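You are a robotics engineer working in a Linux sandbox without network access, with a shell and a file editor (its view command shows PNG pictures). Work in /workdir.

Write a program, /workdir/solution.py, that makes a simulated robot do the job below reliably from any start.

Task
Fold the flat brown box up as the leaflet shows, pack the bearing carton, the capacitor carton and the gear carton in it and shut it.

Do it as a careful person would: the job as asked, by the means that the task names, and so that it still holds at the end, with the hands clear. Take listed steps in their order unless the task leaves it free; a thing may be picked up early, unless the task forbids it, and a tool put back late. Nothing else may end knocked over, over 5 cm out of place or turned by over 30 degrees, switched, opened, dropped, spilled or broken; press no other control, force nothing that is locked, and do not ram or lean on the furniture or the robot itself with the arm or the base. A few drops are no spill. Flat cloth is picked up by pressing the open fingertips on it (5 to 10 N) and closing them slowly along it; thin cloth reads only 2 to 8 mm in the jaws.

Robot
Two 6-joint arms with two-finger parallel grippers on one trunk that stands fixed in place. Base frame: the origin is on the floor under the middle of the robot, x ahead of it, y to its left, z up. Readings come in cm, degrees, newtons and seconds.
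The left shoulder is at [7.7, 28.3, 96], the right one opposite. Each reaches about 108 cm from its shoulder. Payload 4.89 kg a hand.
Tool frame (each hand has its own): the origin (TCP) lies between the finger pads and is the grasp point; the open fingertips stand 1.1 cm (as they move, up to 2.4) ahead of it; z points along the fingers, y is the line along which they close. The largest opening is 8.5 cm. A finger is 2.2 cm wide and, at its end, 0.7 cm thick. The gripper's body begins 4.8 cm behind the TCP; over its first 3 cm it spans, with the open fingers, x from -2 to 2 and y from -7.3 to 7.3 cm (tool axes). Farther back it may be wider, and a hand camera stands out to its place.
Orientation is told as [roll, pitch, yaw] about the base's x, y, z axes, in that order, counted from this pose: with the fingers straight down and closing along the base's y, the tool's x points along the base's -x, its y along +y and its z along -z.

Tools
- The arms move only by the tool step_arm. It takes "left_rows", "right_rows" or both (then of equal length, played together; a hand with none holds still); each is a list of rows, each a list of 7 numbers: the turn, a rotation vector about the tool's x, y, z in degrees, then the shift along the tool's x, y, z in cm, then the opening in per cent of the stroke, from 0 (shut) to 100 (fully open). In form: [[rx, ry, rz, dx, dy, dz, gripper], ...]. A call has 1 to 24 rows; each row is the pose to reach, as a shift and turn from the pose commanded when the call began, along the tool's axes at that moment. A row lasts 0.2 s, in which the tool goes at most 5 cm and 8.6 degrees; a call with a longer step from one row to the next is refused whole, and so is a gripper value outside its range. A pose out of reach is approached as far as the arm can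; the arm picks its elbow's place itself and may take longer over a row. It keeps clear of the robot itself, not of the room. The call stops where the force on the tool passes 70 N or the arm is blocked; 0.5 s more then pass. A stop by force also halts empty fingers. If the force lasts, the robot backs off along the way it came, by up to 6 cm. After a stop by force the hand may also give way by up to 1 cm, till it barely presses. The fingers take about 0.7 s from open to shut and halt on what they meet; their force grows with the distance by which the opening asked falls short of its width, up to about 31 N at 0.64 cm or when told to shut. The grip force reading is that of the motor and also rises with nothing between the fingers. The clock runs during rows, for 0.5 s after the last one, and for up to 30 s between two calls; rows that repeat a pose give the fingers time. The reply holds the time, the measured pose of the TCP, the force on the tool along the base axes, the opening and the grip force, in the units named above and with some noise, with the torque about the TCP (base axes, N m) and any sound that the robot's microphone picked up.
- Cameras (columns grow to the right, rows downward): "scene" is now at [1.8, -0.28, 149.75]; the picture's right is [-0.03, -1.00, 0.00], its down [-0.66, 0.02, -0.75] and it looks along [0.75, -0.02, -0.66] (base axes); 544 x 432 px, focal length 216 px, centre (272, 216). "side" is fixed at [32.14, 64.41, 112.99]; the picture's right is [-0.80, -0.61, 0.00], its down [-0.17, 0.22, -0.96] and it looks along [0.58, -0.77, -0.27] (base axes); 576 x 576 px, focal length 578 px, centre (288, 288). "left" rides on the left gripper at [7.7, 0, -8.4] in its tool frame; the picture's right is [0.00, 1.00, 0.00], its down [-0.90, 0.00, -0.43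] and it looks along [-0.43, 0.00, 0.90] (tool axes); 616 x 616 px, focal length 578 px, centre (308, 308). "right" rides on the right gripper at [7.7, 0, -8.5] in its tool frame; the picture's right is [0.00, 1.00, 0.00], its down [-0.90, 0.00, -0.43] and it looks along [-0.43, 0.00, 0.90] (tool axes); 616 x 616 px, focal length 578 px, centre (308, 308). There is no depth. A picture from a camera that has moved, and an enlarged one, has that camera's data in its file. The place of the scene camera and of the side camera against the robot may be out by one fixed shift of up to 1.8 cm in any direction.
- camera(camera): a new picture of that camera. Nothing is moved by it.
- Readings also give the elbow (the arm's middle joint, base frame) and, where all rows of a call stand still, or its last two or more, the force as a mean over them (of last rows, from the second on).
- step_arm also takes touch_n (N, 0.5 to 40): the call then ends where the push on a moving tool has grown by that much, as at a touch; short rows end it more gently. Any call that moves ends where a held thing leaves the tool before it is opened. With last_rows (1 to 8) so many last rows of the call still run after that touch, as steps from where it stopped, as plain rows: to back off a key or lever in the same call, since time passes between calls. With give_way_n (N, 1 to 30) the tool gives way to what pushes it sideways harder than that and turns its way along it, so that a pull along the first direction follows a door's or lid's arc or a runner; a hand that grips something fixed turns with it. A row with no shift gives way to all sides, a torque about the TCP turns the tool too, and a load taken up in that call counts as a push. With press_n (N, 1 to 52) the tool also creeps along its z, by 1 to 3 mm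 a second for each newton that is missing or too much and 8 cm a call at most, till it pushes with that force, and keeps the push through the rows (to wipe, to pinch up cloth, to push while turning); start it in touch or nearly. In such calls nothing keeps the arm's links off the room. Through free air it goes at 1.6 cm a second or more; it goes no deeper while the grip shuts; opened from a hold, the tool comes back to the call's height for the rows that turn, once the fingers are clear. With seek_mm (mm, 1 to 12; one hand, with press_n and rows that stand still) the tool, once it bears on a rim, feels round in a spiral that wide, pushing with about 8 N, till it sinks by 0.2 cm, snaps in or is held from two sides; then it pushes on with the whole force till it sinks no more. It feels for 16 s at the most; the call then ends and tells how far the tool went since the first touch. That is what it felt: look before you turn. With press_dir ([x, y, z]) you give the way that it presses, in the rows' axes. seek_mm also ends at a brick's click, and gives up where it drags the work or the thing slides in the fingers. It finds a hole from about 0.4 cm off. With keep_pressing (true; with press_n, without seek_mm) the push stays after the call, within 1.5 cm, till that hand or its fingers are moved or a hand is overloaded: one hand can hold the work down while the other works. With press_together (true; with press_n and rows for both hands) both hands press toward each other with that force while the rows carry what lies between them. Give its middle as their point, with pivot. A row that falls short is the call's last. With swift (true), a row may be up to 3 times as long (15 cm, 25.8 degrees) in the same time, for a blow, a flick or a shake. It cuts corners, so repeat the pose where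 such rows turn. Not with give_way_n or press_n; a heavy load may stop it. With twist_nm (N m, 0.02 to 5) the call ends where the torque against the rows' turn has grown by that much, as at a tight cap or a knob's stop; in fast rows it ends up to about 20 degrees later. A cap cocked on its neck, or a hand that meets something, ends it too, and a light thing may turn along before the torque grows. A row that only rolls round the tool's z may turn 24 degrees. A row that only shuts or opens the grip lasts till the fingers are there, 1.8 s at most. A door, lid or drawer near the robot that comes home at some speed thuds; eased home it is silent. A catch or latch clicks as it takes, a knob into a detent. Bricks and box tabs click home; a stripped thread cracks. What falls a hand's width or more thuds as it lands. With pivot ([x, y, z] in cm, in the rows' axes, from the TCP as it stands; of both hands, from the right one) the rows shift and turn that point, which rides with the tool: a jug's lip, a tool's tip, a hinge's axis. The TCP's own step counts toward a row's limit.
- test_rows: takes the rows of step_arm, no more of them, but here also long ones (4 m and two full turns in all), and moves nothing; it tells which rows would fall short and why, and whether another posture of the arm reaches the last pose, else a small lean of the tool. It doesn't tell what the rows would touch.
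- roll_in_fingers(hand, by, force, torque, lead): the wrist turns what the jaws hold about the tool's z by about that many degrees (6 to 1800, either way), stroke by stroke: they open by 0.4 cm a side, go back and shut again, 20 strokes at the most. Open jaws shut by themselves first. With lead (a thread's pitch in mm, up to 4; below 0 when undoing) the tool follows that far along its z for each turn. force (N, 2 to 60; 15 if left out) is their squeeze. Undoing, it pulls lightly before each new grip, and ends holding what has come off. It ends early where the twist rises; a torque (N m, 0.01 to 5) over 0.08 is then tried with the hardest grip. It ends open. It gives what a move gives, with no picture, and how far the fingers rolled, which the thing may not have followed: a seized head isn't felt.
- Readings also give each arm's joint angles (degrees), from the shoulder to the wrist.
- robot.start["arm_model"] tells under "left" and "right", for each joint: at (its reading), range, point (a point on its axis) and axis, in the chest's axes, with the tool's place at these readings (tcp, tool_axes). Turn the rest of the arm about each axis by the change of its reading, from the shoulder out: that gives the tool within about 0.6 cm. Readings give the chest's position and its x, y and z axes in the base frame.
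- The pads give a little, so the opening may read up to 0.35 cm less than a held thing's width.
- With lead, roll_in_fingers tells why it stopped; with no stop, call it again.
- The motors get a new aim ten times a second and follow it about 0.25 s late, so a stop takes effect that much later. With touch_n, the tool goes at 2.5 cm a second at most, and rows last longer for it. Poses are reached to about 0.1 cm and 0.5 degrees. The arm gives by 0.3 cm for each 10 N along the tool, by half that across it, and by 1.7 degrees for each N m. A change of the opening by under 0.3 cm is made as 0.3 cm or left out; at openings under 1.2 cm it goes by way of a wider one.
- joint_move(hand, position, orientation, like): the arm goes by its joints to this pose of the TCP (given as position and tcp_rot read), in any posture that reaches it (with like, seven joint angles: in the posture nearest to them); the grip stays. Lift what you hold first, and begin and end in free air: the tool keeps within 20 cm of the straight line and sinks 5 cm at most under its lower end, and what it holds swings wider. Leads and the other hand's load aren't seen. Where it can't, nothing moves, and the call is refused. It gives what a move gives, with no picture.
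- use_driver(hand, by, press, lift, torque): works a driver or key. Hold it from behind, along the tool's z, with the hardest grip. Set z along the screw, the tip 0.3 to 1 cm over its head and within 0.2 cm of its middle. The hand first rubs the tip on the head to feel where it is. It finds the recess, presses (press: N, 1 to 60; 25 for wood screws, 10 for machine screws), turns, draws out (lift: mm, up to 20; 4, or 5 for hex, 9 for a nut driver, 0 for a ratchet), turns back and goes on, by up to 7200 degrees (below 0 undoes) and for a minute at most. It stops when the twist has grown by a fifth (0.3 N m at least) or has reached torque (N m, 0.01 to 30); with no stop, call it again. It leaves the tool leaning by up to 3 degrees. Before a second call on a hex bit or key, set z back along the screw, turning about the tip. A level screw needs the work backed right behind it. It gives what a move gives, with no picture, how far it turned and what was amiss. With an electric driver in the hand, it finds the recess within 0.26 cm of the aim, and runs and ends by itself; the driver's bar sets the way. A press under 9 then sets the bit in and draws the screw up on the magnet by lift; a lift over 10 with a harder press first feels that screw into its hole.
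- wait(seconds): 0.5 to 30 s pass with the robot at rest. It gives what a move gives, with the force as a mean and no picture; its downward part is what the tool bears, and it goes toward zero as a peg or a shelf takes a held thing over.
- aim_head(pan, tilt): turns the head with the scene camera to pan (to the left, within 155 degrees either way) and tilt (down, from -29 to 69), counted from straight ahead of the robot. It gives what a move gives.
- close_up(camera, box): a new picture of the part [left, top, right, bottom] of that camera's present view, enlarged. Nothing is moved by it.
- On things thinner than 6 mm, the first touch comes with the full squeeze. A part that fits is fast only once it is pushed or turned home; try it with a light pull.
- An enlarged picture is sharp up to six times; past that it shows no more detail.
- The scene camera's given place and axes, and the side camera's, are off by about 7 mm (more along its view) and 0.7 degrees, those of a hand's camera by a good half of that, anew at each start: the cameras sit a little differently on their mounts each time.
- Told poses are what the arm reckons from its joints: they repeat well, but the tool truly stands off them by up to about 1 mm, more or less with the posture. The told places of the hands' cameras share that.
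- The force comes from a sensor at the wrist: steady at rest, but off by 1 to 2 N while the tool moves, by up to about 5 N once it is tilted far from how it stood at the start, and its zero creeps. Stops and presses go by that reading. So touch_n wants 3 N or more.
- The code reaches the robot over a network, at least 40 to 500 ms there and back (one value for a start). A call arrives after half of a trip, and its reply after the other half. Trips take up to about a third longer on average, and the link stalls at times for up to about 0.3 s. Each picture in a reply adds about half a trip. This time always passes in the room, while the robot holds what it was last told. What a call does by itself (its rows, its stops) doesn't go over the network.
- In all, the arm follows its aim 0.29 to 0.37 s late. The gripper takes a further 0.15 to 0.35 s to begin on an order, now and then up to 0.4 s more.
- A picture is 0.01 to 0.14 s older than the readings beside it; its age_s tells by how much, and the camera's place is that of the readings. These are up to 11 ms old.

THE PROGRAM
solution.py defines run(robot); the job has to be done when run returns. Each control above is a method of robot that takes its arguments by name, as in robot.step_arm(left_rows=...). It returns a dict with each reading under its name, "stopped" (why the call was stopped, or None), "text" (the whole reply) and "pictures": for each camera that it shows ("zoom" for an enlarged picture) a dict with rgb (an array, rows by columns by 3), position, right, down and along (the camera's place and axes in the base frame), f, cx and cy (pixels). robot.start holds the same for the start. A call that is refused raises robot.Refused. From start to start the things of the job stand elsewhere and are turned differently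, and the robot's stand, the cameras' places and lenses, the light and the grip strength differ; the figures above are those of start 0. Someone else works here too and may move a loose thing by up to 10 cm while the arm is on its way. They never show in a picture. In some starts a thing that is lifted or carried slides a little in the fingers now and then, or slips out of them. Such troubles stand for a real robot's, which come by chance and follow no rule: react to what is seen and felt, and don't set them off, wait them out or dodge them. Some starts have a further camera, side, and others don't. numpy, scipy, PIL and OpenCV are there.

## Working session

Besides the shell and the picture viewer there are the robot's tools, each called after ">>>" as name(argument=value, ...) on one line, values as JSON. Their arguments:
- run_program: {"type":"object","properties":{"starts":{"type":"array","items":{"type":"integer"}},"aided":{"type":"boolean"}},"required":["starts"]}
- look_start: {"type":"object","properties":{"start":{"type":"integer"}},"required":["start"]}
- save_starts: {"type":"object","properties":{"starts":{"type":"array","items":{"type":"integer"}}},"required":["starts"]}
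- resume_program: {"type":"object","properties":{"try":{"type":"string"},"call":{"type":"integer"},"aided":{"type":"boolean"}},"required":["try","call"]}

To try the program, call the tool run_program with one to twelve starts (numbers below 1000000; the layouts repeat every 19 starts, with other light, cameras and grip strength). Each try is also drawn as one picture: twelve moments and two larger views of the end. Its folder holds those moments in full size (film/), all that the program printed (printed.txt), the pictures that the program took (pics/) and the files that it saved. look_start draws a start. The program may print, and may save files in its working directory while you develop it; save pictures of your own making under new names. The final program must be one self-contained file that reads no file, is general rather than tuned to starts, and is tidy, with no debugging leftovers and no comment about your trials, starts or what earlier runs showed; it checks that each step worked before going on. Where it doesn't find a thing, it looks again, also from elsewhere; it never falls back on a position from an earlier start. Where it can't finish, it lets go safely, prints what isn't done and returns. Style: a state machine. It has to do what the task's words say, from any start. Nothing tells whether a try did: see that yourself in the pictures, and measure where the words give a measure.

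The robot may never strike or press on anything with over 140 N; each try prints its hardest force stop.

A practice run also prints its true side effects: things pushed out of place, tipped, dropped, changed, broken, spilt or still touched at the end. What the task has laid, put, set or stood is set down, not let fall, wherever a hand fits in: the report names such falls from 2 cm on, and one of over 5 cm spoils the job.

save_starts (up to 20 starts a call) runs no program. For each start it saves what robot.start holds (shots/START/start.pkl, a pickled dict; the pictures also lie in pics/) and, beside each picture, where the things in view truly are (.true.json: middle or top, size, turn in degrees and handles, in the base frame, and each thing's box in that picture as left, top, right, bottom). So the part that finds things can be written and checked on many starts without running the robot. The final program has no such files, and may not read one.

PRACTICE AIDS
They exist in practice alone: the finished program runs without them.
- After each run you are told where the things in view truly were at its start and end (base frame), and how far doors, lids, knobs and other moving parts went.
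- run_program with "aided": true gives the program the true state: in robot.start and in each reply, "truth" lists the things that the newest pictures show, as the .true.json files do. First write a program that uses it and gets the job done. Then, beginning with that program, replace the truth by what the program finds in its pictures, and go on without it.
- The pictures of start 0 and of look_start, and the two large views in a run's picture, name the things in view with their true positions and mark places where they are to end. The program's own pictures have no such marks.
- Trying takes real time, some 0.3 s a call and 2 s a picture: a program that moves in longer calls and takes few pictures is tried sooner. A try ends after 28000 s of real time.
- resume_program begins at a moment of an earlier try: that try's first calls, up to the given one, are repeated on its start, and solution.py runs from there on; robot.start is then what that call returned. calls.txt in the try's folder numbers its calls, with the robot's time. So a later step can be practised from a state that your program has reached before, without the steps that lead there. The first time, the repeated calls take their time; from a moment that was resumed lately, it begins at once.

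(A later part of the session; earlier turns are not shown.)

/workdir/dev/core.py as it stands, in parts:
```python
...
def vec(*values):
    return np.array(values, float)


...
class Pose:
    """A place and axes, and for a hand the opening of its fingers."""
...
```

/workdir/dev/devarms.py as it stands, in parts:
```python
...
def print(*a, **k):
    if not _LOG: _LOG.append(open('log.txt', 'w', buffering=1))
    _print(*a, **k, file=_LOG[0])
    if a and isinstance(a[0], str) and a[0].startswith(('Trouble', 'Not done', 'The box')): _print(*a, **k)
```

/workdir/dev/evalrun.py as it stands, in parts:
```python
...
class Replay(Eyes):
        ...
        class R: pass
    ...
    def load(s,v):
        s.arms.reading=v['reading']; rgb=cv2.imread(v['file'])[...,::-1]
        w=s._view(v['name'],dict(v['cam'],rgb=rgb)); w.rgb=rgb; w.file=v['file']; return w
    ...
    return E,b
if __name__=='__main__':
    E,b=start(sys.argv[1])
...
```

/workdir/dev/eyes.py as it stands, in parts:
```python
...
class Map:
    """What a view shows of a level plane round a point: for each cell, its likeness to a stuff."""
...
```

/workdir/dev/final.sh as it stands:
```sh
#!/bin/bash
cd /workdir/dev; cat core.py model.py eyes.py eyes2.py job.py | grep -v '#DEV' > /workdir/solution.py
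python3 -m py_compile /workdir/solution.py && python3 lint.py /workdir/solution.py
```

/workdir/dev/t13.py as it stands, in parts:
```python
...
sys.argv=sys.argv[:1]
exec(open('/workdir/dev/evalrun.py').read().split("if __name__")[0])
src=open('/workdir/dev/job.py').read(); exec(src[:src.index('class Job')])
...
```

```bash
cd /workdir/runs; for s in 333 331 335 337; do echo "## $s"; sed -n '/== lock_front_wall/,/== fold_back_ears/p' 071_start$s/log.txt | cut -c1-210; done
```

```text
## 333
== lock_front_wall 278.0
   NOTE 291.5 ['stopped in row 14 (left hand): the held thing left the tool; the commanded pose is now the measured one']
jammed t=296.9 | l tip[-4.93  7.75  2.59] e[ 0.05 -0.19  0.13] F[ 1.63 -6.96  3.24] g1.41 | r tip[-0.01 -2.73  0.41] e[ 0.28  0.   -0.16] F[ 2.55 -3.05 26.2 ] g0.0
rolled t=299.8 | l tip[-4.98  7.86  2.83] e[ 0.02 -0.01 -0.18] F[3.39 0.64 0.2 ] g0.99 | r tip[-0.04 -2.7   0.48] e[ 0.26  0.03 -0.09] F[ 0.93 -2.19 27.1 ] g0.0
pressed t=315.2 | l tip[-4.98  7.9   2.81] e[ 0.03  0.02 -0.2 ] F[1.29 1.48 0.16] g1.05 | r tip[5.61 7.92 5.51] e[ 0.11 -0.2  -0.63] F[-0.54 -6.75 18.05] g0.0
slid t=317.0 | l tip[-5.01  7.93  2.55] e[-0.02  0.05 -0.01] F[-2.93  2.27  0.6 ] g1.05 | r tip[5.55 7.85 5.39] e[ 0.05 -0.27 -0.75] F[-2.29 -9.33 23.9 ] g0.0
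   NOTE 319.3 ['heard: click, click']
pressed t=319.3 | l tip[-4.99  7.96  2.5 ] e[ 0.01  0.08 -0.06] F[-1.34  2.85  0.64] g1.2 | r tip[5.7  7.76 4.99] e[ 0.19 -0.39 -1.17] F[ -3.17 -11.93  34.2 ] g0.0
slid t=321.1 | l tip[-5.01  7.97  2.51] e[-0.02  0.09  0.4 ] F[-1.33  2.48  7.8 ] g1.2 | r tip[5.71 7.78 4.96] e[ 0.2  -0.37 -1.2 ] F[ -0.86 -12.21  36.5 ] g0.0
     look#12 [68.78 16.03 76.1 ] 0.8  q0.40 0.35 fw=90 iw=185  2.9s
== fold_back_ears 327.5
## 331
== lock_front_wall 282.1
rolled t=301.2 | l tip[-4.89  7.64  2.75] e[ 0.1  -0.13  0.3 ] F[-1.17 -2.09  7.06] g0.91 | r tip[ 0.18 -3.06  0.38] e[ 0.42 -0.23 -0.14] F[ 1.59 -9.11 25.11] g0.0
pressed t=317.2 | l tip[-4.89  7.68  2.74] e[ 0.09 -0.09  0.29] F[0.83 2.3  0.18] g0.91 | r tip[5.63 7.96 5.67] e[ 0.11 -0.12 -0.24] F[-1.74 -5.36 19.79] g0.0
slid t=319.0 | l tip[-4.88  7.67  2.68] e[ 0.1  -0.1   0.68] F[-1.34  3.18  7.7 ] g0.97 | r tip[5.67 7.92 5.55] e[ 0.14 -0.16 -0.36] F[-2.31 -7.43 24.8 ] g0.0
   NOTE 321.3 ['heard: click, click']
pressed t=321.3 | l tip[-4.85  7.7   2.52] e[ 0.12 -0.06  0.52] F[-0.3   3.35  3.92] g1.01 | r tip[5.74 7.84 5.25] e[ 0.21 -0.26 -0.68] F[-3.83 -9.87 35.22] g0.0
slid t=323.1 | l tip[-4.85  7.69  2.42] e[ 0.12 -0.08  0.87] F[-3.57  5.46 12.3 ] g1.04 | r tip[5.75 7.85 5.16] e[ 0.21 -0.24 -0.76] F[ -1.26 -11.22  35.3 ] g0.0
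     look#12 [63.57 16.04 76.06] 0.7  q0.42 0.36 fw=89 iw=184  3.2s
== fold_back_ears 329.6
## 335
== lock_front_wall 305.6
rolled t=325.2 | l tip[-4.94  7.65  2.56] e[ 0.05 -0.11  0.11] F[-0.05 -3.58  4.88] g0.94 | r tip[ 0.19 -3.04  0.41] e[ 0.37 -0.17 -0.13] F[-0.09 -6.29 25.54] g0.0
pressed t=342.0 | l tip[-4.92  7.82  2.47] e[0.06 0.07 0.02] F[1.24 3.19 0.29] g0.94 | r tip[5.63 7.94 5.51] e[ 0.12 -0.18 -0.34] F[-3.12 -5.77 19.5 ] g0.0
slid t=344.0 | l tip[-4.92  7.81  2.37] e[0.05 0.07 0.37] F[-0.39  3.    6.3 ] g1.01 | r tip[5.65 7.94 5.4 ] e[ 0.14 -0.18 -0.45] F[-3.74 -7.68 23.5 ] g0.0
   NOTE 346.5 ['heard: click, click']
pressed t=346.5 | l tip[-4.87  7.81  2.28] e[0.09 0.07 0.28] F[0.34 5.2  4.26] g1.01 | r tip[5.66 7.87 5.2 ] e[ 0.14 -0.27 -0.66] F[ -4.58 -10.1   35.22] g0.0
slid t=348.5 | l tip[-4.88  7.81  2.16] e[0.08 0.07 0.61] F[-1.97  5.51 11.7 ] g1.01 | r tip[5.71 7.85 5.04] e[ 0.2  -0.29 -0.83] F[ -3.85 -10.98  37.  ] g0.0
     look#12 [62.98 16.33 76.04] 1.7  q0.39 0.36 fw=90 iw=180  3.1s
== fold_back_ears 356.7
## 337
== lock_front_wall 301.2
rolled t=321.2 | l tip[-4.94  7.59  2.56] e[ 0.05 -0.15  0.11] F[ 0.46 -4.97  2.53] g0.91 | r tip[-0.04 -3.    0.43] e[ 0.15 -0.09 -0.16] F[ 2.31 -4.47 25.15] g0.0
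pressed t=337.8 | l tip[-4.9   7.72  2.5 ] e[ 0.09 -0.02  0.05] F[ 1.87  1.41 -0.24] g0.96 | r tip[5.61 7.9  5.51] e[ 0.11 -0.16 -0.36] F[-1.65 -6.78 19.5 ] g0.0
   NOTE 339.6 ['heard: click, click']
slid t=339.6 | l tip[-4.89  7.7   2.38] e[ 0.09 -0.04  0.38] F[0.4 0.9 5.1] g1.01 | r tip[5.65 7.84 5.33] e[ 0.15 -0.22 -0.54] F[ 0.24 -8.2  24.2 ] g0.0
pressed t=342.1 | l tip[-4.87  7.74  2.33] e[ 0.11 -0.    0.33] F[1.42 3.01 3.7 ] g1.03 | r tip[5.71 7.85 5.2 ] e[ 0.2  -0.23 -0.69] F[ -2.26 -11.23  35.22] g0.0
slid t=343.9 | l tip[-4.86  7.7   2.24] e[ 0.12 -0.04  0.69] F[-0.32  3.9  10.3 ] g1.03 | r tip[5.71 7.82 5.08] e[ 0.2  -0.26 -0.8 ] F[ -1.74 -12.21  35.6 ] g0.0
     look#12 [68.28 16.46 76.05] 0.4  q0.37 0.35 fw=90 iw=182  3.1s
== fold_back_ears 350.9
```

```bash
cd /workdir/dev && ./final.sh; wc -l ../solution.py; sed -n '/^# -* *the blank/,/^# -* the job/p' ../solution.py | sed -n '135,700p'
```

```text
undefined set()
unused defs set()
unused globals set()
unused attrs set()
lines 1500 long []
1500 ../solution.py
    def lies_like(self, other):
        return bool((self.size == other.size).all() and np.linalg.norm(self.pose.place - other.pose.place) < 2
                    and self.pose.angle_to(other.pose) < 15)


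# ---------------------------------------------------------------- pictures

FLANKS = 0, 90, 180, 270  # a carton's upright faces, by their turn
BENCH_SHADE = 4.7  # the gear carton has the bench's hue, so pictures of cartons are scaled to show the bench this bright


def band(values, low, high, soft):
    """1 between low and high, fading to 0 over soft beyond them."""
    return np.clip(np.minimum(values - low, high - values) / soft + 1, 0, 1)


def likeness(colour, stuff):
    """How well colours (logarithms of red, green and blue) suit the card, the bench or a carton, from 0 to 1."""
    red, green, blue = np.moveaxis(colour, -1, 0)
    if stuff == "card":
        return band(green - red, -0.30, -0.13, 0.07) * band(blue - red, -0.72, -0.37, 0.15) * band(red, 3.6, 9, 0.3)
    if stuff == "bearing":
        return band(blue - red, 0.3, 9, 0.2) * band(blue - green, 0.15, 9, 0.1)
    if stuff == "capacitor":
        return band(green - red, 0.15, 9, 0.12) * band(green - blue, 0.14, 9, 0.1)
    wood = band(green - red, -0.8, -0.33, 0.1) * band(blue - red, -9, -0.95, 0.2)
    return wood if stuff == "bench" else wood * band(red, BENCH_SHADE + 0.38, 9, 0.2)


class View:
    """A picture, the place where its camera is told to be, and the arms' outline at that time."""

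    def __init__(self, camera, picture, balls, tint):
        self.camera = camera
        self.told = Pose(picture["position"], np.column_stack([picture[key] for key in ("right", "down", "along")]))
        self.pose = self.told
        self.focal, self.centre = picture["f"], vec(picture["cx"], picture["cy"]) - 0.5
        self.colour = np.log(cv2.GaussianBlur(np.float32(picture["rgb"]), (0, 0), 0.7) + 6) - np.float32(tint)
        self.balls = balls[np.linalg.norm(balls[:, :3] - self.told.place, axis=1) > balls[:, 3] + 0.5]

    def mounted(self, error):
        """Corrects the camera's pose by a shift and a rotation vector in its own axes."""
        self.pose = self.told @ Pose(error[:3], Rotation.from_rotvec(error[3:], degrees=True).as_matrix())
        return self

    def without_cast(self, cast):
        neutral = copy(self)
        neutral.colour = self.colour - np.float32(cast)
        return neutral

    def without_print(self, point, dark):
        """A copy with the dark or the light lettering near a point wiped out, and with the bench at its usual shade."""
        plain = copy(self)
        size = 2 * int(0.3 * self.focal / np.linalg.norm(point - self.pose.place)) + 1
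        plain.colour = cv2.morphologyEx(self.colour, cv2.MORPH_CLOSE if dark else cv2.MORPH_OPEN, np.ones((size, size)))
        bench = likeness(plain.colour, "bench") > 0.5
        if bench.mean() > 0.05:
            plain.colour += BENCH_SHADE - np.median(plain.colour[bench, 0])
        return plain

    def pixels(self, points):
        local = (points - self.pose.place) @ self.pose.axes
        return self.centre + self.focal * local[..., :2] / np.maximum(local[..., 2:], 0.1)

    def colour_at(self, pixels):
        grid = np.float32(pixels).reshape(len(pixels), -1, 2)
        colours = cv2.remap(self.colour, grid, None, cv2.INTER_LINEAR, borderMode=cv2.BORDER_REPLICATE)
        return colours.reshape(*pixels.shape[:-1], 3)

    def shows(self, points):
        """Which points lie in the picture and not behind an arm."""
        pixels, rays, balls = self.pixels(points), points - self.pose.place, self.balls[:, :3] - self.pose.place
        inside = ((pixels > 3) & (pixels < np.array(self.colour.shape[1::-1]) - 4)).all(axis=-1)
        length = np.linalg.norm(rays, axis=-1, keepdims=True)
        along = rays / length @ balls.T
        behind = ((balls ** 2).sum(axis=1) - along ** 2 < self.balls[:, 3] ** 2) & (along > 0) & (along < length)
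        return inside & ~behind.any(axis=-1)


class Map:
    """What a view shows of a level plane round a point: for each cell, its likeness to a stuff."""

    def __init__(self, view, stuff, middle, half, grain):
        self.eye, self.grain = view.pose.place, grain
        x, y = (np.arange(middle[k] - half, middle[k] + half, grain) for k in (0, 1))
        self.cells = np.stack([*np.meshgrid(x, y, indexing="ij"), np.full((len(x), len(y)), middle[2])], axis=-1)
        self.seen = np.array([view.shows(row) for row in self.cells])
        self.colour = view.colour_at(view.pixels(self.cells))
        self.likeness = np.float32(likeness(self.colour, stuff) * self.seen)

    def silhouette(self, figure, state, left_out=()):
        """The cells that a figure covers, as the camera sees it."""
        cover, first = np.zeros(self.seen.shape, np.uint8), self.cells[0, 0]
        for name, pose in figure.poses(state).items():
            if name not in left_out:
                rays = pose @ figure.panels[name].corners - self.eye
                corners = self.eye + rays * (first[2] - self.eye[2]) / np.minimum(rays[:, 2:], -1)
                cv2.fillConvexPoly(cover, np.int32(16 * (corners - first)[:, 1::-1] / self.grain), 1, shift=4)
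        return cover

    def score(self, figure, state, left_out=()):
        """Cells of other colours under the figure count against it. Those of its own count only for a whole figure."""
        worth = self.likeness * (1 if left_out else 2) - self.seen
        return (worth * self.silhouette(figure, state, left_out)).sum() * self.grain ** 2

    def locate(self, figure, state, yaws, shaded=()):
        """Slides the silhouette over the map at each turn, not minding shaded parts. Tells the best fit and its state."""
        worth, best = np.float32(np.where(self.seen, 2 * self.likeness - 1, -0.1)), (-np.inf, state)
        for yaw in yaws:
            trial = vec(*state[:3], yaw, *state[4:])
            cover = self.silhouette(figure, trial)
            pattern = 1.0 * cover + self.silhouette(figure, trial, shaded) - cv2.dilate(cover, np.ones((7, 7), np.uint8))
            left, top, width, height = cv2.boundingRect(np.uint8(pattern != 0))
            pattern = np.float32(pattern[top:top + height, left:left + width])
            match = cv2.matchTemplate(worth, pattern, cv2.TM_CCORR) / np.abs(pattern).sum()
            if match.max() > best[0]:
                trial[:2] += self.grain * (np.unravel_index(match.argmax(), match.shape) - vec(top, left))
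                best = match.max(), trial
        return best


class Figure:
    """A thing of flat parts. Its state is x, y, z and yaw, followed by the angles of its creases."""

    def __init__(self, stuff, panels, thickness, poses):
        self.stuff, self.panels, self.thickness, self.poses = stuff, panels, thickness, poses

    @classmethod
    def box(cls):
        return cls("card", PANELS, CARD, lambda state: panel_poses(level_pose(*state[:4]), dict(zip(RANGES, state[4:]))))

    @classmethod
    def carton(cls, name, size):
        faces = {"top": (ORIGIN.moved(size[2] * Z), size[0], size[1])}
        for yaw in FLANKS:
            width, depth = size[:2] if yaw % 180 == 0 else size[1::-1]
            faces[yaw] = level_pose(0, 0, 0, yaw) @ Pose([0, -depth / 2, size[2] / 2], turn(U, 90)), width, size[2]
        panels = {key: Panel(None, across(-b / 2, b / 2, a / 2, a / 2)) for key, (_, a, b) in faces.items()}
        return cls(name, panels, 0.0, lambda state: {key: level_pose(*state) @ face[0] for key, face in faces.items()})


class Edges:
    """The rim points of a figure that a view should show, and the edges that the picture has near them."""

    def __init__(self, view, figure, state, reach, left_out=()):
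        self.view = view
        poses = {name: pose for name, pose in figure.poses(state).items() if name not in left_out}
        self.parts, self.local, points, runs, outward, through = self._rims(figure, poses)
        seen = view.shows(points) & ~self._hidden(figure, poses, points)
        at = view.pixels(points)
        self.scale = view.focal / ((points - view.pose.place) @ view.pose.axes[:, 2])
        run, out, through = ((view.pixels(points + 0.01 * way) - at) / (0.01 * self.scale[:, None])
                             for way in (runs, outward, through))
        length = np.linalg.norm(run, axis=1)
        normal = run[:, ::-1] * (1, -1) / length[:, None]
        facing = (normal * out).sum(axis=1)
        normal *= np.where(facing < 0, -1, 1)[:, None]
        seen &= length > 0.3
        self.parts, self.local, self.scale, self.normal = self.parts[seen], self.local[seen], self.scale[seen], normal[seen]
        self.strength, self.found = np.zeros(0), at[seen]
        if seen.any():
            cut = (through * normal).sum(axis=1) * figure.thickness
            self._search(figure.stuff, run[seen], cut[seen], np.abs(facing[seen]), reach)

    def _rims(self, figure, poses):
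        """Rim points on the faces turned to the camera. Of creases, only those that stand out as a ridge."""
        sides = {name: np.sign((self.view.pose.place - pose @ figure.panels[name].corners[0]) @ pose.axes[:, 2])
                 for name, pose in poses.items()}
        rims = []
        for name, pose in poses.items():
            panel, normal, side = figure.panels[name], pose.axes[:, 2], sides[name]
            keep = np.ones(len(panel.rim), bool)
            for other in poses:
                if name == figure.panels[other].parent or other == panel.parent:
                    if side > 0 or (sides[other] < 0 and poses[other].axes[:, 2] @ normal > cos(30)):
                        keep &= ~(panel if other == panel.parent else figure.panels[other]).on_crease(panel.rim)
            local, edge = panel.rim[keep] + side * figure.thickness / 2 * Z, panel.edge[keep]
            rims.append((np.full(len(local), name, object), local, pose @ local, panel.runs[edge] @ pose.axes.T,
                         panel.outward[edge] @ pose.axes.T, np.tile(-side * normal, (len(local), 1))))
        return map(np.concatenate, zip(*rims))

    def _hidden(self, figure, poses, points):
        hidden = np.zeros(len(points), bool)
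        for name, pose in poses.items():
            eye, local = (self.view.pose.place - pose.place) @ pose.axes, (points - pose.place) @ pose.axes
            beyond = (local[:, 2] * np.sign(eye[2]) < -0.05) & (self.parts != name)
            share = local[beyond, 2:] / (local[beyond, 2:] - eye[2])
            hidden[beyond] |= figure.panels[name].holds(local[beyond] + share * (eye - local[beyond]), figure.thickness / 2)
        return hidden

    def _search(self, stuff, run, cut, facing, reach):
        """Seeks the strongest edge across each rim point; a cut face that shows adds a second edge behind it."""
        grain, span, inner = 0.05, 2, 8
        count = int(reach / grain)
        offsets = grain * np.arange(-count - inner, count + inner + 1)
        across_rim = self.found[:, None] + (self.scale[:, None] * self.normal)[:, None] * offsets[:, None]
        along_rim = (self.scale[:, None] * run)[:, None] * np.linspace(-0.3, 0.3, 5)[:, None]
        colour = self.view.colour_at(across_rim[:, :, None] + along_rim[:, None]).mean(axis=2)
        contrast = np.sqrt(((np.roll(colour, span, axis=1) - np.roll(colour, -span, axis=1)) ** 2).mean(axis=2))
        rows, places = np.arange(len(run))[:, None], np.arange(inner, inner + 2 * count + 1)
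        behind = np.round(np.maximum(cut, 0) / grain).astype(int)[:, None]
        strength = (np.sqrt(contrast[:, places]) + np.sqrt(contrast[rows, places + behind])) ** 2 / 4
        within = np.where((facing < 0.12) & (cut > 0), -3, np.clip(facing * 2 / grain, 3, 5)).astype(int)[:, None]
        strength *= 0.1 + 0.9 * likeness(colour[rows, places - within], stuff)
        best = np.argmax(strength * np.exp(-0.7 * (offsets[places] / reach) ** 2), axis=1)
        self.strength = strength[rows[:, 0], best]
        self.found = across_rim[rows[:, 0], places[best]]

    def score(self):
        """Above zero for each rim point that has an edge by it, below for each that has none. An edge counts once."""
        apart = (self.found[:, None] - self.found) / self.scale[:, None, None]
        beside = np.abs((apart * self.normal[:, None]).sum(axis=2)) < 0.2
        sharing = (beside * np.maximum(0, 1 - np.linalg.norm(apart, axis=2) / 0.7)).sum(axis=1)
        return np.clip(0.4 * np.log(self.strength / 0.07 + 0.01), -0.6, 0.6) / sharing

    def misses(self, poses):
        """How far each edge that was found lies from its rim point, in cm."""
        points = np.empty_like(self.local)
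        for name in set(self.parts):
            points[self.parts == name] = poses[name] @ self.local[self.parts == name]
        return ((self.view.pixels(points) - self.found) * self.normal).sum(axis=1) / self.scale


# ---------------------------------------------------------------- eyes

BOX = Figure.box()
FLAT = np.zeros(len(RANGES))
YAWS = range(-45, 46, 3)
CARD_COLOUR = vec(0, -0.2, -0.52)
CASTS = np.outer([-1, 0, 1, 2], [0, 0.06, 0.15])  # the colour casts that a camera may have, from warm to cold
MOUNT_ERRORS = {"scene": vec(1.2, 1.2, 1.4, 0.6, 0.6, 0.6), **{hand: vec(0.3, 0.3, 0.4, 0.35, 0.35, 0.35) for hand in HANDS}}


def state_of(pose, angles=None):
    return vec(*pose.place, pose.yaw, *([angles[name] for name in RANGES] if angles else []))


def family(names):
    """These panels and all that hang on them."""
    found = set(names)
    for name, panel in PANELS.items():
        if panel.parent in found:
            found.add(name)
    return found


class Eyes:
    """Takes pictures and fits the box and the cartons to them."""

    def __init__(self, robot, arms):
        self.robot, self.arms = robot, arms
        self.mounts, self.tints = {}, {}  # how each camera sits on its mount, and its colour cast
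        self.survey, self.surveyed = [], None  # the pictures of the flat blank, and its state in them
        self.overview = None

    def forget_cameras(self):
        self.mounts = {camera: np.zeros(6) for camera in MOUNT_ERRORS}
        self.tints = {camera: np.zeros(3) for camera in MOUNT_ERRORS}

    # ------------------------------------------------------------ taking pictures

    def _view(self, camera, picture):
        balls = np.vstack([self.arms.balls(hand, self.arms.joint_angles(hand), self.arms.measured(hand).gap) for hand in HANDS])
        return View(camera, picture, balls, self.tints[camera]).mounted(self.mounts[camera])

    def view(self, camera):
        return self._view(camera, self.robot.camera(camera=camera)["pictures"][camera])

    def face(self, point):
        """Turns the head to a point."""
        way = point - self.view("scene").pose.place
        self.robot.aim_head(pan=float(np.degrees(np.arctan2(way[1], way[0]))),
                            tilt=float(np.degrees(np.arctan2(-way[2], np.linalg.norm(way[:2])))))
        self.overview = self.view("scene")

    def close_up(self, point, half):
        """The scene camera's picture of all within half of a point, as far as it is in its view."""
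        whole = self.overview
        size = np.array(whole.colour.shape[1::-1])
        span = size * min(0.5, whole.focal * half / ((point - whole.pose.place) @ whole.pose.axes[:, 2]) / size[0])
        middle = np.clip(whole.pixels(point), span, size - span)
        box = [*(middle - span).astype(int).tolist(), *(middle + span).astype(int).tolist()]
        return self._view("scene", self.robot.close_up(camera="scene", box=box)["pictures"]["zoom"])

    # ------------------------------------------------------------ fitting

    def fit(self, figure, state, spread, views, reaches, left_out=(), cameras=()):
        """Moves a state, and the mounts of the named cameras, till the figure's rims lie on the pictures' edges."""
        start = np.concatenate([state, *[np.zeros(6) for _ in cameras]])
        scale = np.concatenate([spread, *[MOUNT_ERRORS[camera] for camera in cameras]])
        free = np.flatnonzero(scale)
        values = np.concatenate([state, *[self.mounts[camera] for camera in cameras]])

        def take(values):
            self.mounts.update(zip(cameras, values[len(state):].reshape(-1, 6)))
            for view in views if cameras else ():
                view.mounted(self.mounts[view.camera])
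            return values[:len(state)]

        def misses(values):
            poses = figure.poses(take(values))
            return np.concatenate([some.misses(poses) for some in edges])

        for reach in reaches:
            edges = [Edges(view, figure, take(values), reach, left_out) for view in views]
            miss, weight = misses(values), np.tanh(np.concatenate([some.strength for some in edges]) / 0.2) ** 2 / 0.3 ** 2
            rates = np.array([misses(values + 0.01 * scale * np.eye(len(values))[k]) - miss for k in free]).T / 0.01
            step = np.zeros(len(free))
            for width in np.geomspace(reach, max(0.06, reach / 5), 6):
                trust = rates.T * weight / (1 + ((miss + rates @ step) / width) ** 2)
                step = -np.linalg.solve(trust @ rates + np.eye(len(free)), trust @ miss + (values - start)[free] / scale[free])
            values[free] += step * scale[free]
        return take(values)

    @staticmethod
    def scores(figure, state, views, reach=0.15, left_out=()):
        """The part and the score of each rim point in view."""
        edges = [Edges(view, figure, state, reach, left_out) for view in views]
        return np.concatenate([some.parts for some in edges]), np.concatenate([some.score() for some in edges])

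    def rating(self, state, views, maps, left_out=()):
        """How well a state of the box agrees with the pictures, by its edges and by its silhouette."""
        return (self.scores(BOX, state, views, 0.25, left_out)[1].sum()
                + sum(plan.score(BOX, state, left_out) for plan in maps))

    def unfold(self, state, views, maps, unsure):
        """Tries the unsure creases through their ranges, from the floor outward, keeping the likeliest few states."""
        names = [name for name in PANELS if name in unsure]
        states = [state]
        for done, name in enumerate(names, 1):
            left_out, scored = family(names[done:]), []
            index = 4 + list(RANGES).index(name)
            for known in states:
                trials = [vec(*known[:index], angle, *known[index + 1:])
                          for angle in steps(*RANGES[name], 1.5 if name in ("back wall", "lid") else 3)]
                sums = [self.rating(trial, views, maps, left_out) - 0.02 * abs(trial[index] - state[index]) for trial in trials]
                scored += [(total, trial) for k, (total, trial) in enumerate(zip(sums, trials))
                           if total == max(sums[max(0, k - 2):k + 3])]
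            states = [trial for _, trial in sorted(scored, key=lambda pair: -pair[0])[:3]]
        return states

    # ------------------------------------------------------------ the box

    def find_blank(self, view, point):
        """The flat blank's pose, if the view shows it anywhere round a point, at about its height."""
        places = [point + rise * Z for rise in range(-12, 13, 4)]
        found = [Map(view.without_cast(cast), "card", place, 62, 0.6).locate(BOX, vec(*place, 0, *FLAT), YAWS)
                 for cast, place in product(CASTS, places)]
        match, state = max(found, key=lambda pair: pair[0])
        if match < 0.5:
            return None
        self.balance([view], level_pose(*state[:4]))
        state = self.fit(BOX, state, vec(3, 3, 3, 4, *FLAT), [view], (2, 1.2, 0.6, 0.4))
        return level_pose(*state[:4]) if self.scores(BOX, state, [view], 0.3)[1].mean() > 0.15 else None

    def balance(self, views, box):
        """Learns the cameras' colour casts from the flat blank, and takes them out of the pictures."""
        spots = box @ np.array([(u, v, CARD) for u in range(-6, 7, 2) for v in range(-28, 16, 2)])
        for camera in {view.camera for view in views}:
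            own = [view for view in views if view.camera == camera]
            colours = np.vstack([view.colour_at(view.pixels(spots))[view.shows(spots)] for view in own])
            if len(colours) < 20:
                raise Trouble(f"the {camera} camera does not show the blank")
            colour = np.median(colours, axis=0)
            cast = colour - colour[0] - CARD_COLOUR
            self.tints[camera] += cast
            for view in own:
                view.colour -= cast

    def calibrate(self, views, box):
        """Fits the flat blank and the cameras' mounts to pictures from several sides."""
        self.survey = views
        self.balance(views, box)
        state = self.fit(BOX, vec(*state_of(box), *FLAT), vec(3, 3, 3, 3, *FLAT), views,
                         (3, 2, 1.2, 0.8, 0.5, 0.3, 0.2, 0.2), cameras=list(self.mounts))
        quality = [self.scores(BOX, state, [view])[1].mean() for view in views]
        if min(quality) < 0.1:
            raise Trouble("the pictures of the blank do not agree")
        self.surveyed = state
        return level_pose(*state[:4])

    def settle(self, box, height):
        """Fits the survey's pictures anew to the bench's height as it was felt. Tells the box's corrected pose."""
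        was = self.surveyed
        self.surveyed = self.fit(BOX, vec(*was[:2], height, *was[3:]), vec(3, 3, 0.02, 3, *FLAT), self.survey,
                                 (0.5, 0.3, 0.2), cameras=list(self.mounts))
        return level_pose(*(state_of(box) + (self.surveyed - was)[:4]))

    def measure(self, hand, box, angles, unsure, worked):
        """Where the box is and how its creases stand, by the scene camera and a hand's. Unworked creases stay flat."""
        views = [self.close_up(box @ vec(0, -7, 2), 30), self.view(hand)]
        lying = vec(1.5, 1.5, 0, 3, *FLAT)
        bending = vec(0.5, 0.5, 0, 1, *[4 * (name in worked) for name in RANGES])
        loose = family(unsure)
        state = self.fit(BOX, state_of(box, angles), lying, views, (1.2, 0.6, 0.3), loose)
        quality = self.scores(BOX, state, views, 0.2, loose)[1].mean()
        if quality < 0.2:
            views[0] = self.close_up(box @ vec(0, -7, 2), 45)
            rough = Map(views[0], "card", state, 55, 0.5).locate(BOX, state, YAWS, loose)[1]
            guesses = [vec(*(near[:2] + shift), *near[2:])
                       for near in (state, rough) for shift in product((-1.5, 0, 1.5), repeat=2)]
            fits = [self.fit(BOX, guess, lying, views, (1.2, 0.6, 0.3), loose) for guess in guesses]
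            state = max(fits, key=lambda trial: self.scores(BOX, trial, views, 0.2, loose)[1].sum())
        maps = [Map(view, "card", state[:3] - 7 * V, 34, 0.34) for view in views]
        for _ in range(2):
            fits = [self.fit(BOX, trial, bending, views, (0.4, 0.2)) for trial in self.unfold(state, views, maps, unsure)]
            state = max(fits, key=lambda trial: self.rating(trial, views, maps))
            parts, scores = self.scores(BOX, state, views, 0.2)
            unsure = {name for name in worked - unsure if scores[parts == name].sum() < -2.5}
            if not unsure:
                break
        if scores.mean() < 0.12:
            raise Trouble("the box does not look as it should")
        return level_pose(*state[:4]), dict(zip(RANGES, state[4:]))

    def find_bench_edge(self, box):
        """How far ahead the bench begins: where its top, followed toward the robot, changes its shade."""
        plan = Map(self.survey[0].mounted(self.mounts["scene"]), "card", box @ vec(0, -7, 0), 34, 0.5)
        bare = plan.seen & (cv2.dilate(plan.likeness, np.ones((3, 3))) < 0.3)
        for row in range(len(bare) // 2, 3, -1):
            columns = bare[row - 3:row + 4].all(axis=0)
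            if columns.sum() > 10:
                nearer, farther = (np.median(plan.colour[first:first + 3, columns], axis=0) for first in (row - 3, row + 1))
                if np.abs(np.median(farther - nearer, axis=0)).max() > 0.2:
                    return plan.cells[row, 0, 0] - 0.7
        return box.place[0] - 12

    # ------------------------------------------------------------ the cartons

    def find_carton(self, name, view, middle, half, nearest, share):
        """The carton within half of a point and no nearer than nearest, if that share of its top's outline shows.

        It may lie on any of its faces, or up on the box's wall.
        """
        def locate(figure, point, half, grain, step):
            plan = Map(view, name, point, half, grain)
            plan.likeness[plan.cells[..., 0] < nearest] = 0
            return plan.locate(figure, vec(*point, 0), range(-90, 90, step), FLANKS)

        view, fits = view.without_print(middle, dark=name == "gear"), []
        match, rough = locate(Figure.carton(name, CARTONS[name]), middle, half, 0.33, 15)
        sight = view.pose.place - rough[:3]
        for turns, height, bonus in ((0, 0, 0.08), (1, 0, 0), (2, 0, 0), (0, 4.9, 0)):
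            size = np.roll(CARTONS[name], turns)
            size[:2].sort()
            figure = Figure.carton(name, size)
            state = locate(figure, rough[:3] + height / sight[2] * sight, 9, 0.2, 6)[1]
            state = self.fit(figure, state, vec(1, 1, 0.3, 8), [view], (0.7, 0.4, 0.25, 0.2))
            parts, scores = self.scores(figure, state, [view])
            top = scores[parts == "top"]
            count = len(figure.panels["top"].rim)
            fits.append((top.sum() / count + bonus, (top > 0).sum() / count, state, size))
        _, outlined, state, size = max(fits, key=lambda fit: fit[0])
        if match < 0.35 or outlined < share:
            return None
        symmetry = 90 if size[0] == size[1] else 180
        return Carton(level_pose(*state[:3], (state[3] + symmetry / 2) % symmetry - symmetry / 2), size)


# ---------------------------------------------------------------- the job
```

```bash
cd /workdir/dev && sed -n '/    def fold_back_ears/,/states: packing/p' ../solution.py; grep -n "^HOLDS" -B14 -A6 ../solution.py; grep -n "^WORK_PLACE" -B8 -A6 ../solution.py; grep -nE "DEV|OPT|truth|pickle|open\(|show\(|snap\(|peek" ../solution.py
```

```text
    def fold_back_ears(self):
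        self.hold("front wall")
        axes = attitude(0, 10, -V)
        for side, word in reversed(NAME.items()):
            if self.angles[f"{word} back ear"] < 78:
                self.swing_ear(RIGHT, side, "back", axes)
                self.look(RIGHT, 2 * side, -8, axes)
                self.expect(f"{word} back ear", 78)
        return "raise_back_wall"

    def look_at_lid(self):
        self.look(RIGHT, -4, -12, attitude(-60, 8, -V))

    def raise_back_wall(self):
        """Hooks the fingertips under the near wing, which stands out over the bench's edge, and swings the lid up by it."""
        def under_wing(wall):
            axes = attitude(0, 40, -U)
            edge = panel_poses(ORIGIN, {"back wall": wall})["near wing"] @ vec(-12.25, -20, -HALF)
            return tip_at(edge - axes @ vec(-1.1, 0.65, -1.4), axes)

        rest = self.angles["back wall"]
        if rest < 30:
            self.hold("tray")
            self.unsure |= {"back wall", "lid"}
            self.travel(RIGHT, under_wing(rest).moved(-0.5 * Z - 2.5 * U))
            if self.feel(RIGHT, 2.5 * U, force=6, pace=0.3):  # the bench's edge may be met first
                self.go(RIGHT, self.at(RIGHT).moved(-0.2 * U))
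            self.go(RIGHT, self.at(RIGHT).moved(2 * Z), *[under_wing(wall) for wall in steps(rest + 9, 97, 4)], pace=1.0)
            self.arms.wait(SETTING_TIME)
            self.go(RIGHT, *[under_wing(wall) for wall in steps(97, 40, 5)], under_wing(40).moved(-4 * U))
            self.look_at_lid()
            self.expect("back wall", 30)
        return "fold_lid_edges"

    def bend_lid_edge(self, name, wanted, point, way, seconds):
        """Takes a wing or the flap in the jaws at a point and turns it so far that it springs back to wanted.

        Each step of the way gives the back wall's angle, the panel's angle and the fingers' heading on the panel.
        """
        def jaws(wall, angle, heading, gap=0.0):
            panel = panel_poses(ORIGIN, {**self.angles, "back wall": wall, name: angle})[name]
            return panel @ tip_at(point, turn(Z, heading) @ attitude(0, 90, -V)).drawn_back(-1.2).opened(gap)

        if self.angles[name] >= wanted:
            return
        self.hold("tray")
        rest = self.angles["back wall"], self.angles[name], 0
        self.unsure |= {name, "back wall", "lid"}
        start = jaws(*rest, 3.5)
        self.travel(RIGHT, start.drawn_back(6), height=start.drawn_back(6).tip[2] + 3)
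        self.go(RIGHT, start, pace=0.6, touch_n=6)
        if not 0.1 < self.arms.grip(RIGHT, 0) < 0.7:
            raise Trouble(f"the {name} is not in the jaws")
        last = rest
        for state in way:
            self.go(RIGHT, *[jaws(*step) for step in between(last, state, count=8)], swing=5.0)
            last = state
        self.arms.wait(seconds)
        end = 40, wanted + 18, last[2]
        self.go(RIGHT, *[jaws(*step) for step in between(last, end)], swing=5.0)
        self.arms.grip(RIGHT, 3.0)
        self.go(RIGHT, jaws(*end, 3.0).drawn_back(6.5))
        self.look_at_lid()
        self.expect(name, wanted)

    def fold_lid_edges(self):
        """Folds the wings and then the flap, which is left springy to hold the lid shut."""
        for side, word in NAME.items():
            way = (35, 92, 0), (30, 105, 68 * side), (30, 108, 60 * side), (25, 145, 60 * side)
            self.bend_lid_edge(f"{word} wing", 76, vec(11.2 * side, -25.2, 0), way, SETTING_TIME)
        self.bend_lid_edge("flap", 44, vec(0, -31, 0), [(20, 110, 0)], 0.5)
        self.held_at = None
        self.park(*HANDS)
        return "find_carton"

    # ------------------------------------------------------------ states: packing and shutting
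902-    return Crease(crease.point, crease.length, V)
903-
904-
905-def above(grasp, height=10.0):
906-    """The pose from which a grasp is approached: half way back along the fingers, the rest straight up."""
907-    drawn = grasp.drawn_back(min(5.0, height / 2))
908-    return drawn.moved((grasp.place[2] + height - drawn.place[2]) * Z)
909-
910-
911-def between(*states, count=6):
912-    """Even steps through a list of states, without the first."""
913-    return [state for a, b in zip(states, states[1:]) for state in np.linspace(a, b, count + 1)[1:]]
914-
915-
916:HOLDS = {
917-    "floor": (RIGHT, tip_at(vec(0, -3, CARD + 0.35), attitude(0, 35, -V)), 26),
918-    "front wall": (LEFT, on_front_wall(), 22),
919-    "tray": (LEFT, tip_at(vec(0, -1, CARD + 0.45), attitude(-90, 28, V)), 30),
920-}
921-
922-
868-# ---------------------------------------------------------------- the job
869-
870-SLOTS = {"bearing": vec(-4.9, -0.2, CARD), "capacitor": vec(0.2, -0.2, CARD), "gear": vec(5.1, -0.2, CARD)}
871-# Where to look for a carton, in this order: u, v, the hand's turn and its greatest lean.
872-POSTS = (22, -15, 0, 30), (0, 0, 0, 30), (20, 10, 0, 30), (12, 2, -90, 0), (20, -38, 0, 30), (2, -26, 0, 30), (2, 22, 0, 30)
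873-PARKED = {LEFT: tip_at(vec(-6, 26, 24), UPRIGHT), RIGHT: tip_at(vec(-6, -44, 24), UPRIGHT)}
874-BLANK_ENDS = {LEFT: (vec(0, 18.2, 0), -V), RIGHT: (vec(0, -32.3, 0), V)}
875-AHEAD = vec(70, 0, 76)  # about where a bench's top is, for the first look
876:WORK_PLACE = 72.3, 16.5  # as far out as the arms can fold, and so far left that the raised lid leaves room to pick
877-FROM_EDGE = 9.3  # the box's floor lies on the bench, while its near side and near wing stand out over the edge
878-OTHER = {LEFT: RIGHT, RIGHT: LEFT}
879-SETTING_TIME = 25  # seconds for which a crease is held bent, so that it springs back less
880-TRIES = 6
881-
882-
```

```bash
cd /workdir/dev && cat deveyes.py | cut -c1-220; sed -n 1,30p evalrun.py | cut -c1-220; cd ../runs; python3 - <<'E'
import pickle,glob,numpy as np
errs=[]
for f in sorted(glob.glob('0[4-7]*/states.pkl')):
    try: S=pickle.load(open(f,'rb'))['states']
    except Exception as e: continue
    if S[0]['state']!='survey' or len(S)<2: continue
    b=S[1]['job']['bench_edge']
    if b is None: continue
    errs.append((round(b-(round((b-43)/5)*5+43),2),round(S[1]['job']['box'][1][0]-b,2),f[:12]))
print(len(errs), sorted(errs)[:4], sorted(errs)[-4:], [e for e in errs if e[1]==12])
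E
```

```text
import pickle, time
TN = {'front wall': 'front wall', 'back wall': 'back wall', 'lid': 'lid', 'flap': 'lid flap'}
for _w, _t in (('near', 'right'), ('far', 'left')):
    TN.update({f'{_w} side': f'{_t} side', f'{_w} front ear': f'{_t} front ear', f'{_w} back ear': f'{_t} back ear', f'{_w} wing': f'{_t} lid wing'})
def true_angles(T, angles):
    a = dict(angles)
    a.update({n: T[t]['now'] for n, t in TN.items() if t in T})
    if 'inner wall' in T and 'wall top' in T: a['inner wall'] = T['inner wall']['now'] + T['wall top']['now']
    return a
def true_carton(T, name):
    t = T[name + ' carton']; c = t['centre']
    return level_pose(c[0], c[1], t['foot_top_z'][0], (t['yaw'] + 180) % 180 - 90)
SH = {n: ''.join(w[0] for w in n.split()) for n in RANGES}; SH.update({'far wing': 'fwg', 'near wing': 'nwg', 'flap': 'flap', 'lid': 'lid'})
def box_error(b, T):
    if 'flat brown box' not in T: return ''
    t = true_box(T); return f"err{b.place - t.place} {b.yaw - t.yaw:.2f}"
RealEyes = Eyes
class Tap:
    def __init__(self, robot): self.robot, self.last = robot, {}
    def __getattr__(self, name):
        def call(**k):
            self.last = getattr(self.robot, name)(**k); return self.last
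        return call
class Eyes(RealEyes):
    def __init__(self, robot, arms):
        RealEyes.__init__(self, Tap(robot), arms); self.log, self.taken = [], []
    def _view(self, camera, picture):
        v = RealEyes._view(self, camera, picture)
        v.rec = dict(name=camera, cam={k: x for k, x in picture.items() if k != 'rgb'}, reading={k: x for k, x in self.arms.reading.items() if k not in ('pictures', 'text', 'truth')}, T=truth(self.robot.last))
        self.taken.append(v.rec); return v
    def save(self, kind, views, **data):
        self.log.append(dict(kind=kind, state=STATE[0], views=list(views), mounts=dict(self.mounts), tints={k: v.copy() for k, v in self.tints.items()}, **data))
        pickle.dump(dict(log=self.log, model=self.arms.model), open('looks.pkl', 'wb'))
        T = {}
        for v in views: T.update(v['T'])
        return T
    def find_blank(self, view, point):
        T = self.save('find', [view.rec], point=point); b = RealEyes.find_blank(self, view, point)
        if b: print('     found', b.place, round(b.yaw, 1), box_error(b, T))
        return b
    def calibrate(self, views, box):
        T = self.save('calibrate', [v.rec for v in views]); b = RealEyes.calibrate(self, views, box)
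        print('     calib', b.place, round(b.yaw, 1), box_error(b, T)); return b
    def measure(self, hand, box, angles, unsure, worked):
        self.taken = []; t = time.process_time()
        try: b, a = RealEyes.measure(self, hand, box, angles, unsure, worked)
        finally: T = self.save('measure', self.taken, box=(box.place, box.axes), angles=dict(angles), unsure=set(unsure), worked=set(worked))
        ta = true_angles(T, {n: np.nan for n in RANGES}); q = self.report
        print(f'     look#{len(self.log) - 1}', b.place, round(b.yaw, 1), box_error(b, T), f'q{q[0]:.2f} {q[1]:.2f}',
              ' '.join(f"{SH[n]}={a[n]:.0f}" + (f"/{ta[n]:.0f}" if np.isfinite(ta[n]) else '') for n in RANGES if n in unsure or abs(a[n] - ta[n]) > 4 or abs(a[n] - angles[n]) > 6), q[2] or '', f'{time.process_time() - t
        return b, a
    def find_carton(self, name, view, middle, half, nearest, share):
        T = self.save('carton', [view.rec], name=name, middle=middle, half=half, nearest=nearest)
        c = RealEyes.find_carton(self, name, view, middle, half, nearest, share); r = self.report
        o = f'     carton#{len(self.log) - 1} {name} m{r[0]:.2f} q{r[2]:.2f} ' + ('NONE' if c is None else f'{c.pose.place} {c.pose.yaw:.0f} {c.size}')
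        if name + ' carton' in T:
            t = true_carton(T, name); o += f" true{t.place} {t.yaw:.0f} tilt {T[name + ' carton'].get('tilt')}"
        print(o); return c
"""offline replay of the looks of a run with the real eyes"""
import sys,pickle,json,glob,time,numpy as np,cv2
exec(''.join(open('/workdir/dev/'+f).read() for f in ('core.py','model.py','eyes.py','eyes2.py')))
src=open('/workdir/dev/devarms.py').read(); exec(src[src.index('PIV = '):src.index('PEEK = ')])
src=open('/workdir/dev/deveyes.py').read(); exec(src[:src.index('class Eyes')])
np.set_printoptions(precision=2, suppress=True, linewidth=200)
class Replay(Eyes):
    def __init__(s,run):
        D=pickle.load(open(f'/workdir/runs/{run}/looks.pkl','rb')); s.log=D['log']
        class R: pass
        r=R(); r.start=dict(s.log[0]['views'][0]['reading'],arm_model=D['model'])
        Eyes.__init__(s,r,Arms(r)); s.forget_cameras()
        s.files=[(f,json.load(open(f))) for f in sorted(glob.glob(f'/workdir/runs/{run}/pics/*.json')) if 'true' not in f and '000_' not in f]
        k=0
        for l in s.log:
            for v in l['views']:
                for j in range(max(0,k-1),len(s.files)):
                    c=s.files[j][1]
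                    if np.allclose(c['position'],v['cam']['position'],atol=.011) and abs(c['f']-v['cam']['f'])<.2 and abs(c['cx']-v['cam']['cx'])<.2:
                        v['file']=s.files[j][0][:-4]+'png'; k=j+1; break
                else: print('no file',l['kind'],l['state'])
    def load(s,v):
        s.arms.reading=v['reading']; rgb=cv2.imread(v['file'])[...,::-1]
        w=s._view(v['name'],dict(v['cam'],rgb=rgb)); w.rgb=rgb; w.file=v['file']; return w
    def face(s,p): pass
    def close_up(s,p,h): return s.load(s.cur['views'][0])
    def view(s,cam): return s.load(s.cur['views'][-1])
def draw(view,figure,state,reach=0.2,k=2):
    im=cv2.resize(view.rgb[...,::-1].copy(),None,fx=k,fy=k,interpolation=cv2.INTER_CUBIC)
    e=Edges(view,figure,state,reach); P=figure.poses(state)
50 [(np.float64(-0.35), np.float64(13.75), '061_start301'), (np.float64(-0.34), np.float64(13.75), '056_start301'), (np.float64(-0.31), np.float64(13.87), '071_start338'), (np.float64(-0.28), np.float64(13.75), '071_start339')] [(np.float64(0.23), np.float64(15.5), '045_start215'), (np.float64(0.25), np.float64(11.83), '045_start221'), (np.float64(0.28), np.float64(12.41), '045_start218'), (np.float64(0.31), np.float64(13.36), '056_start300')] []
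```

```bash
cd /workdir/dev && cp eyes2.py old/eyes2_072.py && cat > t16.py <<'E'
import sys
sys.argv=sys.argv[:1]
exec(open('/workdir/dev/evalrun.py').read().split("if __name__")[0])
import glob
def edge(view,box):
    plan = Map(view, "card", box @ vec(0, -7, 0), 34, 0.5)
    bare = plan.seen & (cv2.dilate(plan.likeness, np.ones((3, 3))) < 0.3)
    for row in range(len(bare) // 2, 3, -1):
        columns = bare[row - 3:row + 4].all(axis=0)
        if columns.sum() > 10:
            nearer, farther = (np.median(plan.colour[first:first + 3, columns], axis=0) for first in (row - 3, row + 1))
            if np.abs(np.median(farther - nearer, axis=0)).max() > 0.2:
                return plan.cells[row, 0, 0] - 0.7
for d in sorted(glob.glob('/workdir/runs/071_*')+glob.glob('/workdir/runs/056_*')):
    run=d.split('/')[-1]; R=Replay(run)
    l=[l for l in R.log if l['kind']=='calibrate'][-1]
    R.mounts.update(l['mounts']); R.tints.update({k:v.copy() for k,v in l['tints'].items()})
    S=pickle.load(open(d+'/states.pkl','rb'))['states'][1]
    R.mounts.update(S['eyes']['mounts']); R.tints.update(S['eyes']['tints'])
    box=Pose(*S['job']['box'][1:]); e=round((S['job']['bench_edge']-43)/5)*5+43
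    out=[edge(R.load(v),box) for v in l['views']]
    print(run,round(box.place[0]-e,1),[None if o is None else round(float(o-e),1) for o in out])
E
python3 t16.py
```

```text
056_start238 16.1 [0.1, None, None, None, None, None, None]
056_start300 13.7 [0.3, None, -2.2, None, None, None, None]
056_start301 13.4 [-0.3, 10.7, -8.8, None, None, None, None]
056_start302 15.0 [0.0, None, -1.0, None, None, None, None]
056_start303 20.6 [0.2, None, 0.2, None, None, None, None]
056_start304 18.0 [0.1, 0.1, 0.1, None, None, None, None]
056_start305 15.5 [0.1, 6.6, None, None, None, None, None]
056_start306 15.8 [-0.2, None, 3.8, None, None, None, None]
056_start307 14.8 [-0.2, None, None, None, None, None, None]
056_start308 17.7 [0.1, 0.1, 0.1, None, None, None, None]
056_start309 12.2 [-0.1, None, 1.4, None, None, None, None]
056_start310 15.5 [0.1, None, None, 0.1, None, None, None]
071_start330 16.6 [-0.0, None, 12.5, None, None, None, None]
071_start331 18.1 [-0.2, None, None, None, None, None, None]
071_start332 12.6 [0.2, None, None, None, None, None, None]
071_start333 16.1 [0.1, None, 0.1, None, None, None, None]
071_start334 19.6 [-0.1, None, None, None, None, None, None]
071_start335 12.0 [-0.3, None, -1.8, None, None, None, None]
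071_start336 16.6 [0.0, None, 0.0, None, None, None, None]
071_start337 12.5 [-0.0, None, None, None, None, None, None]
071_start338 13.6 [-0.3, None, None, None, None, None, None]
071_start339 13.5 [-0.3, 0.2, None, None, None, None, None]
071_start340 15.0 [0.1, 0.1, -0.9, None, None, None, None]
071_start341 20.5 [0.1, None, 0.1, None, None, None, None]
```

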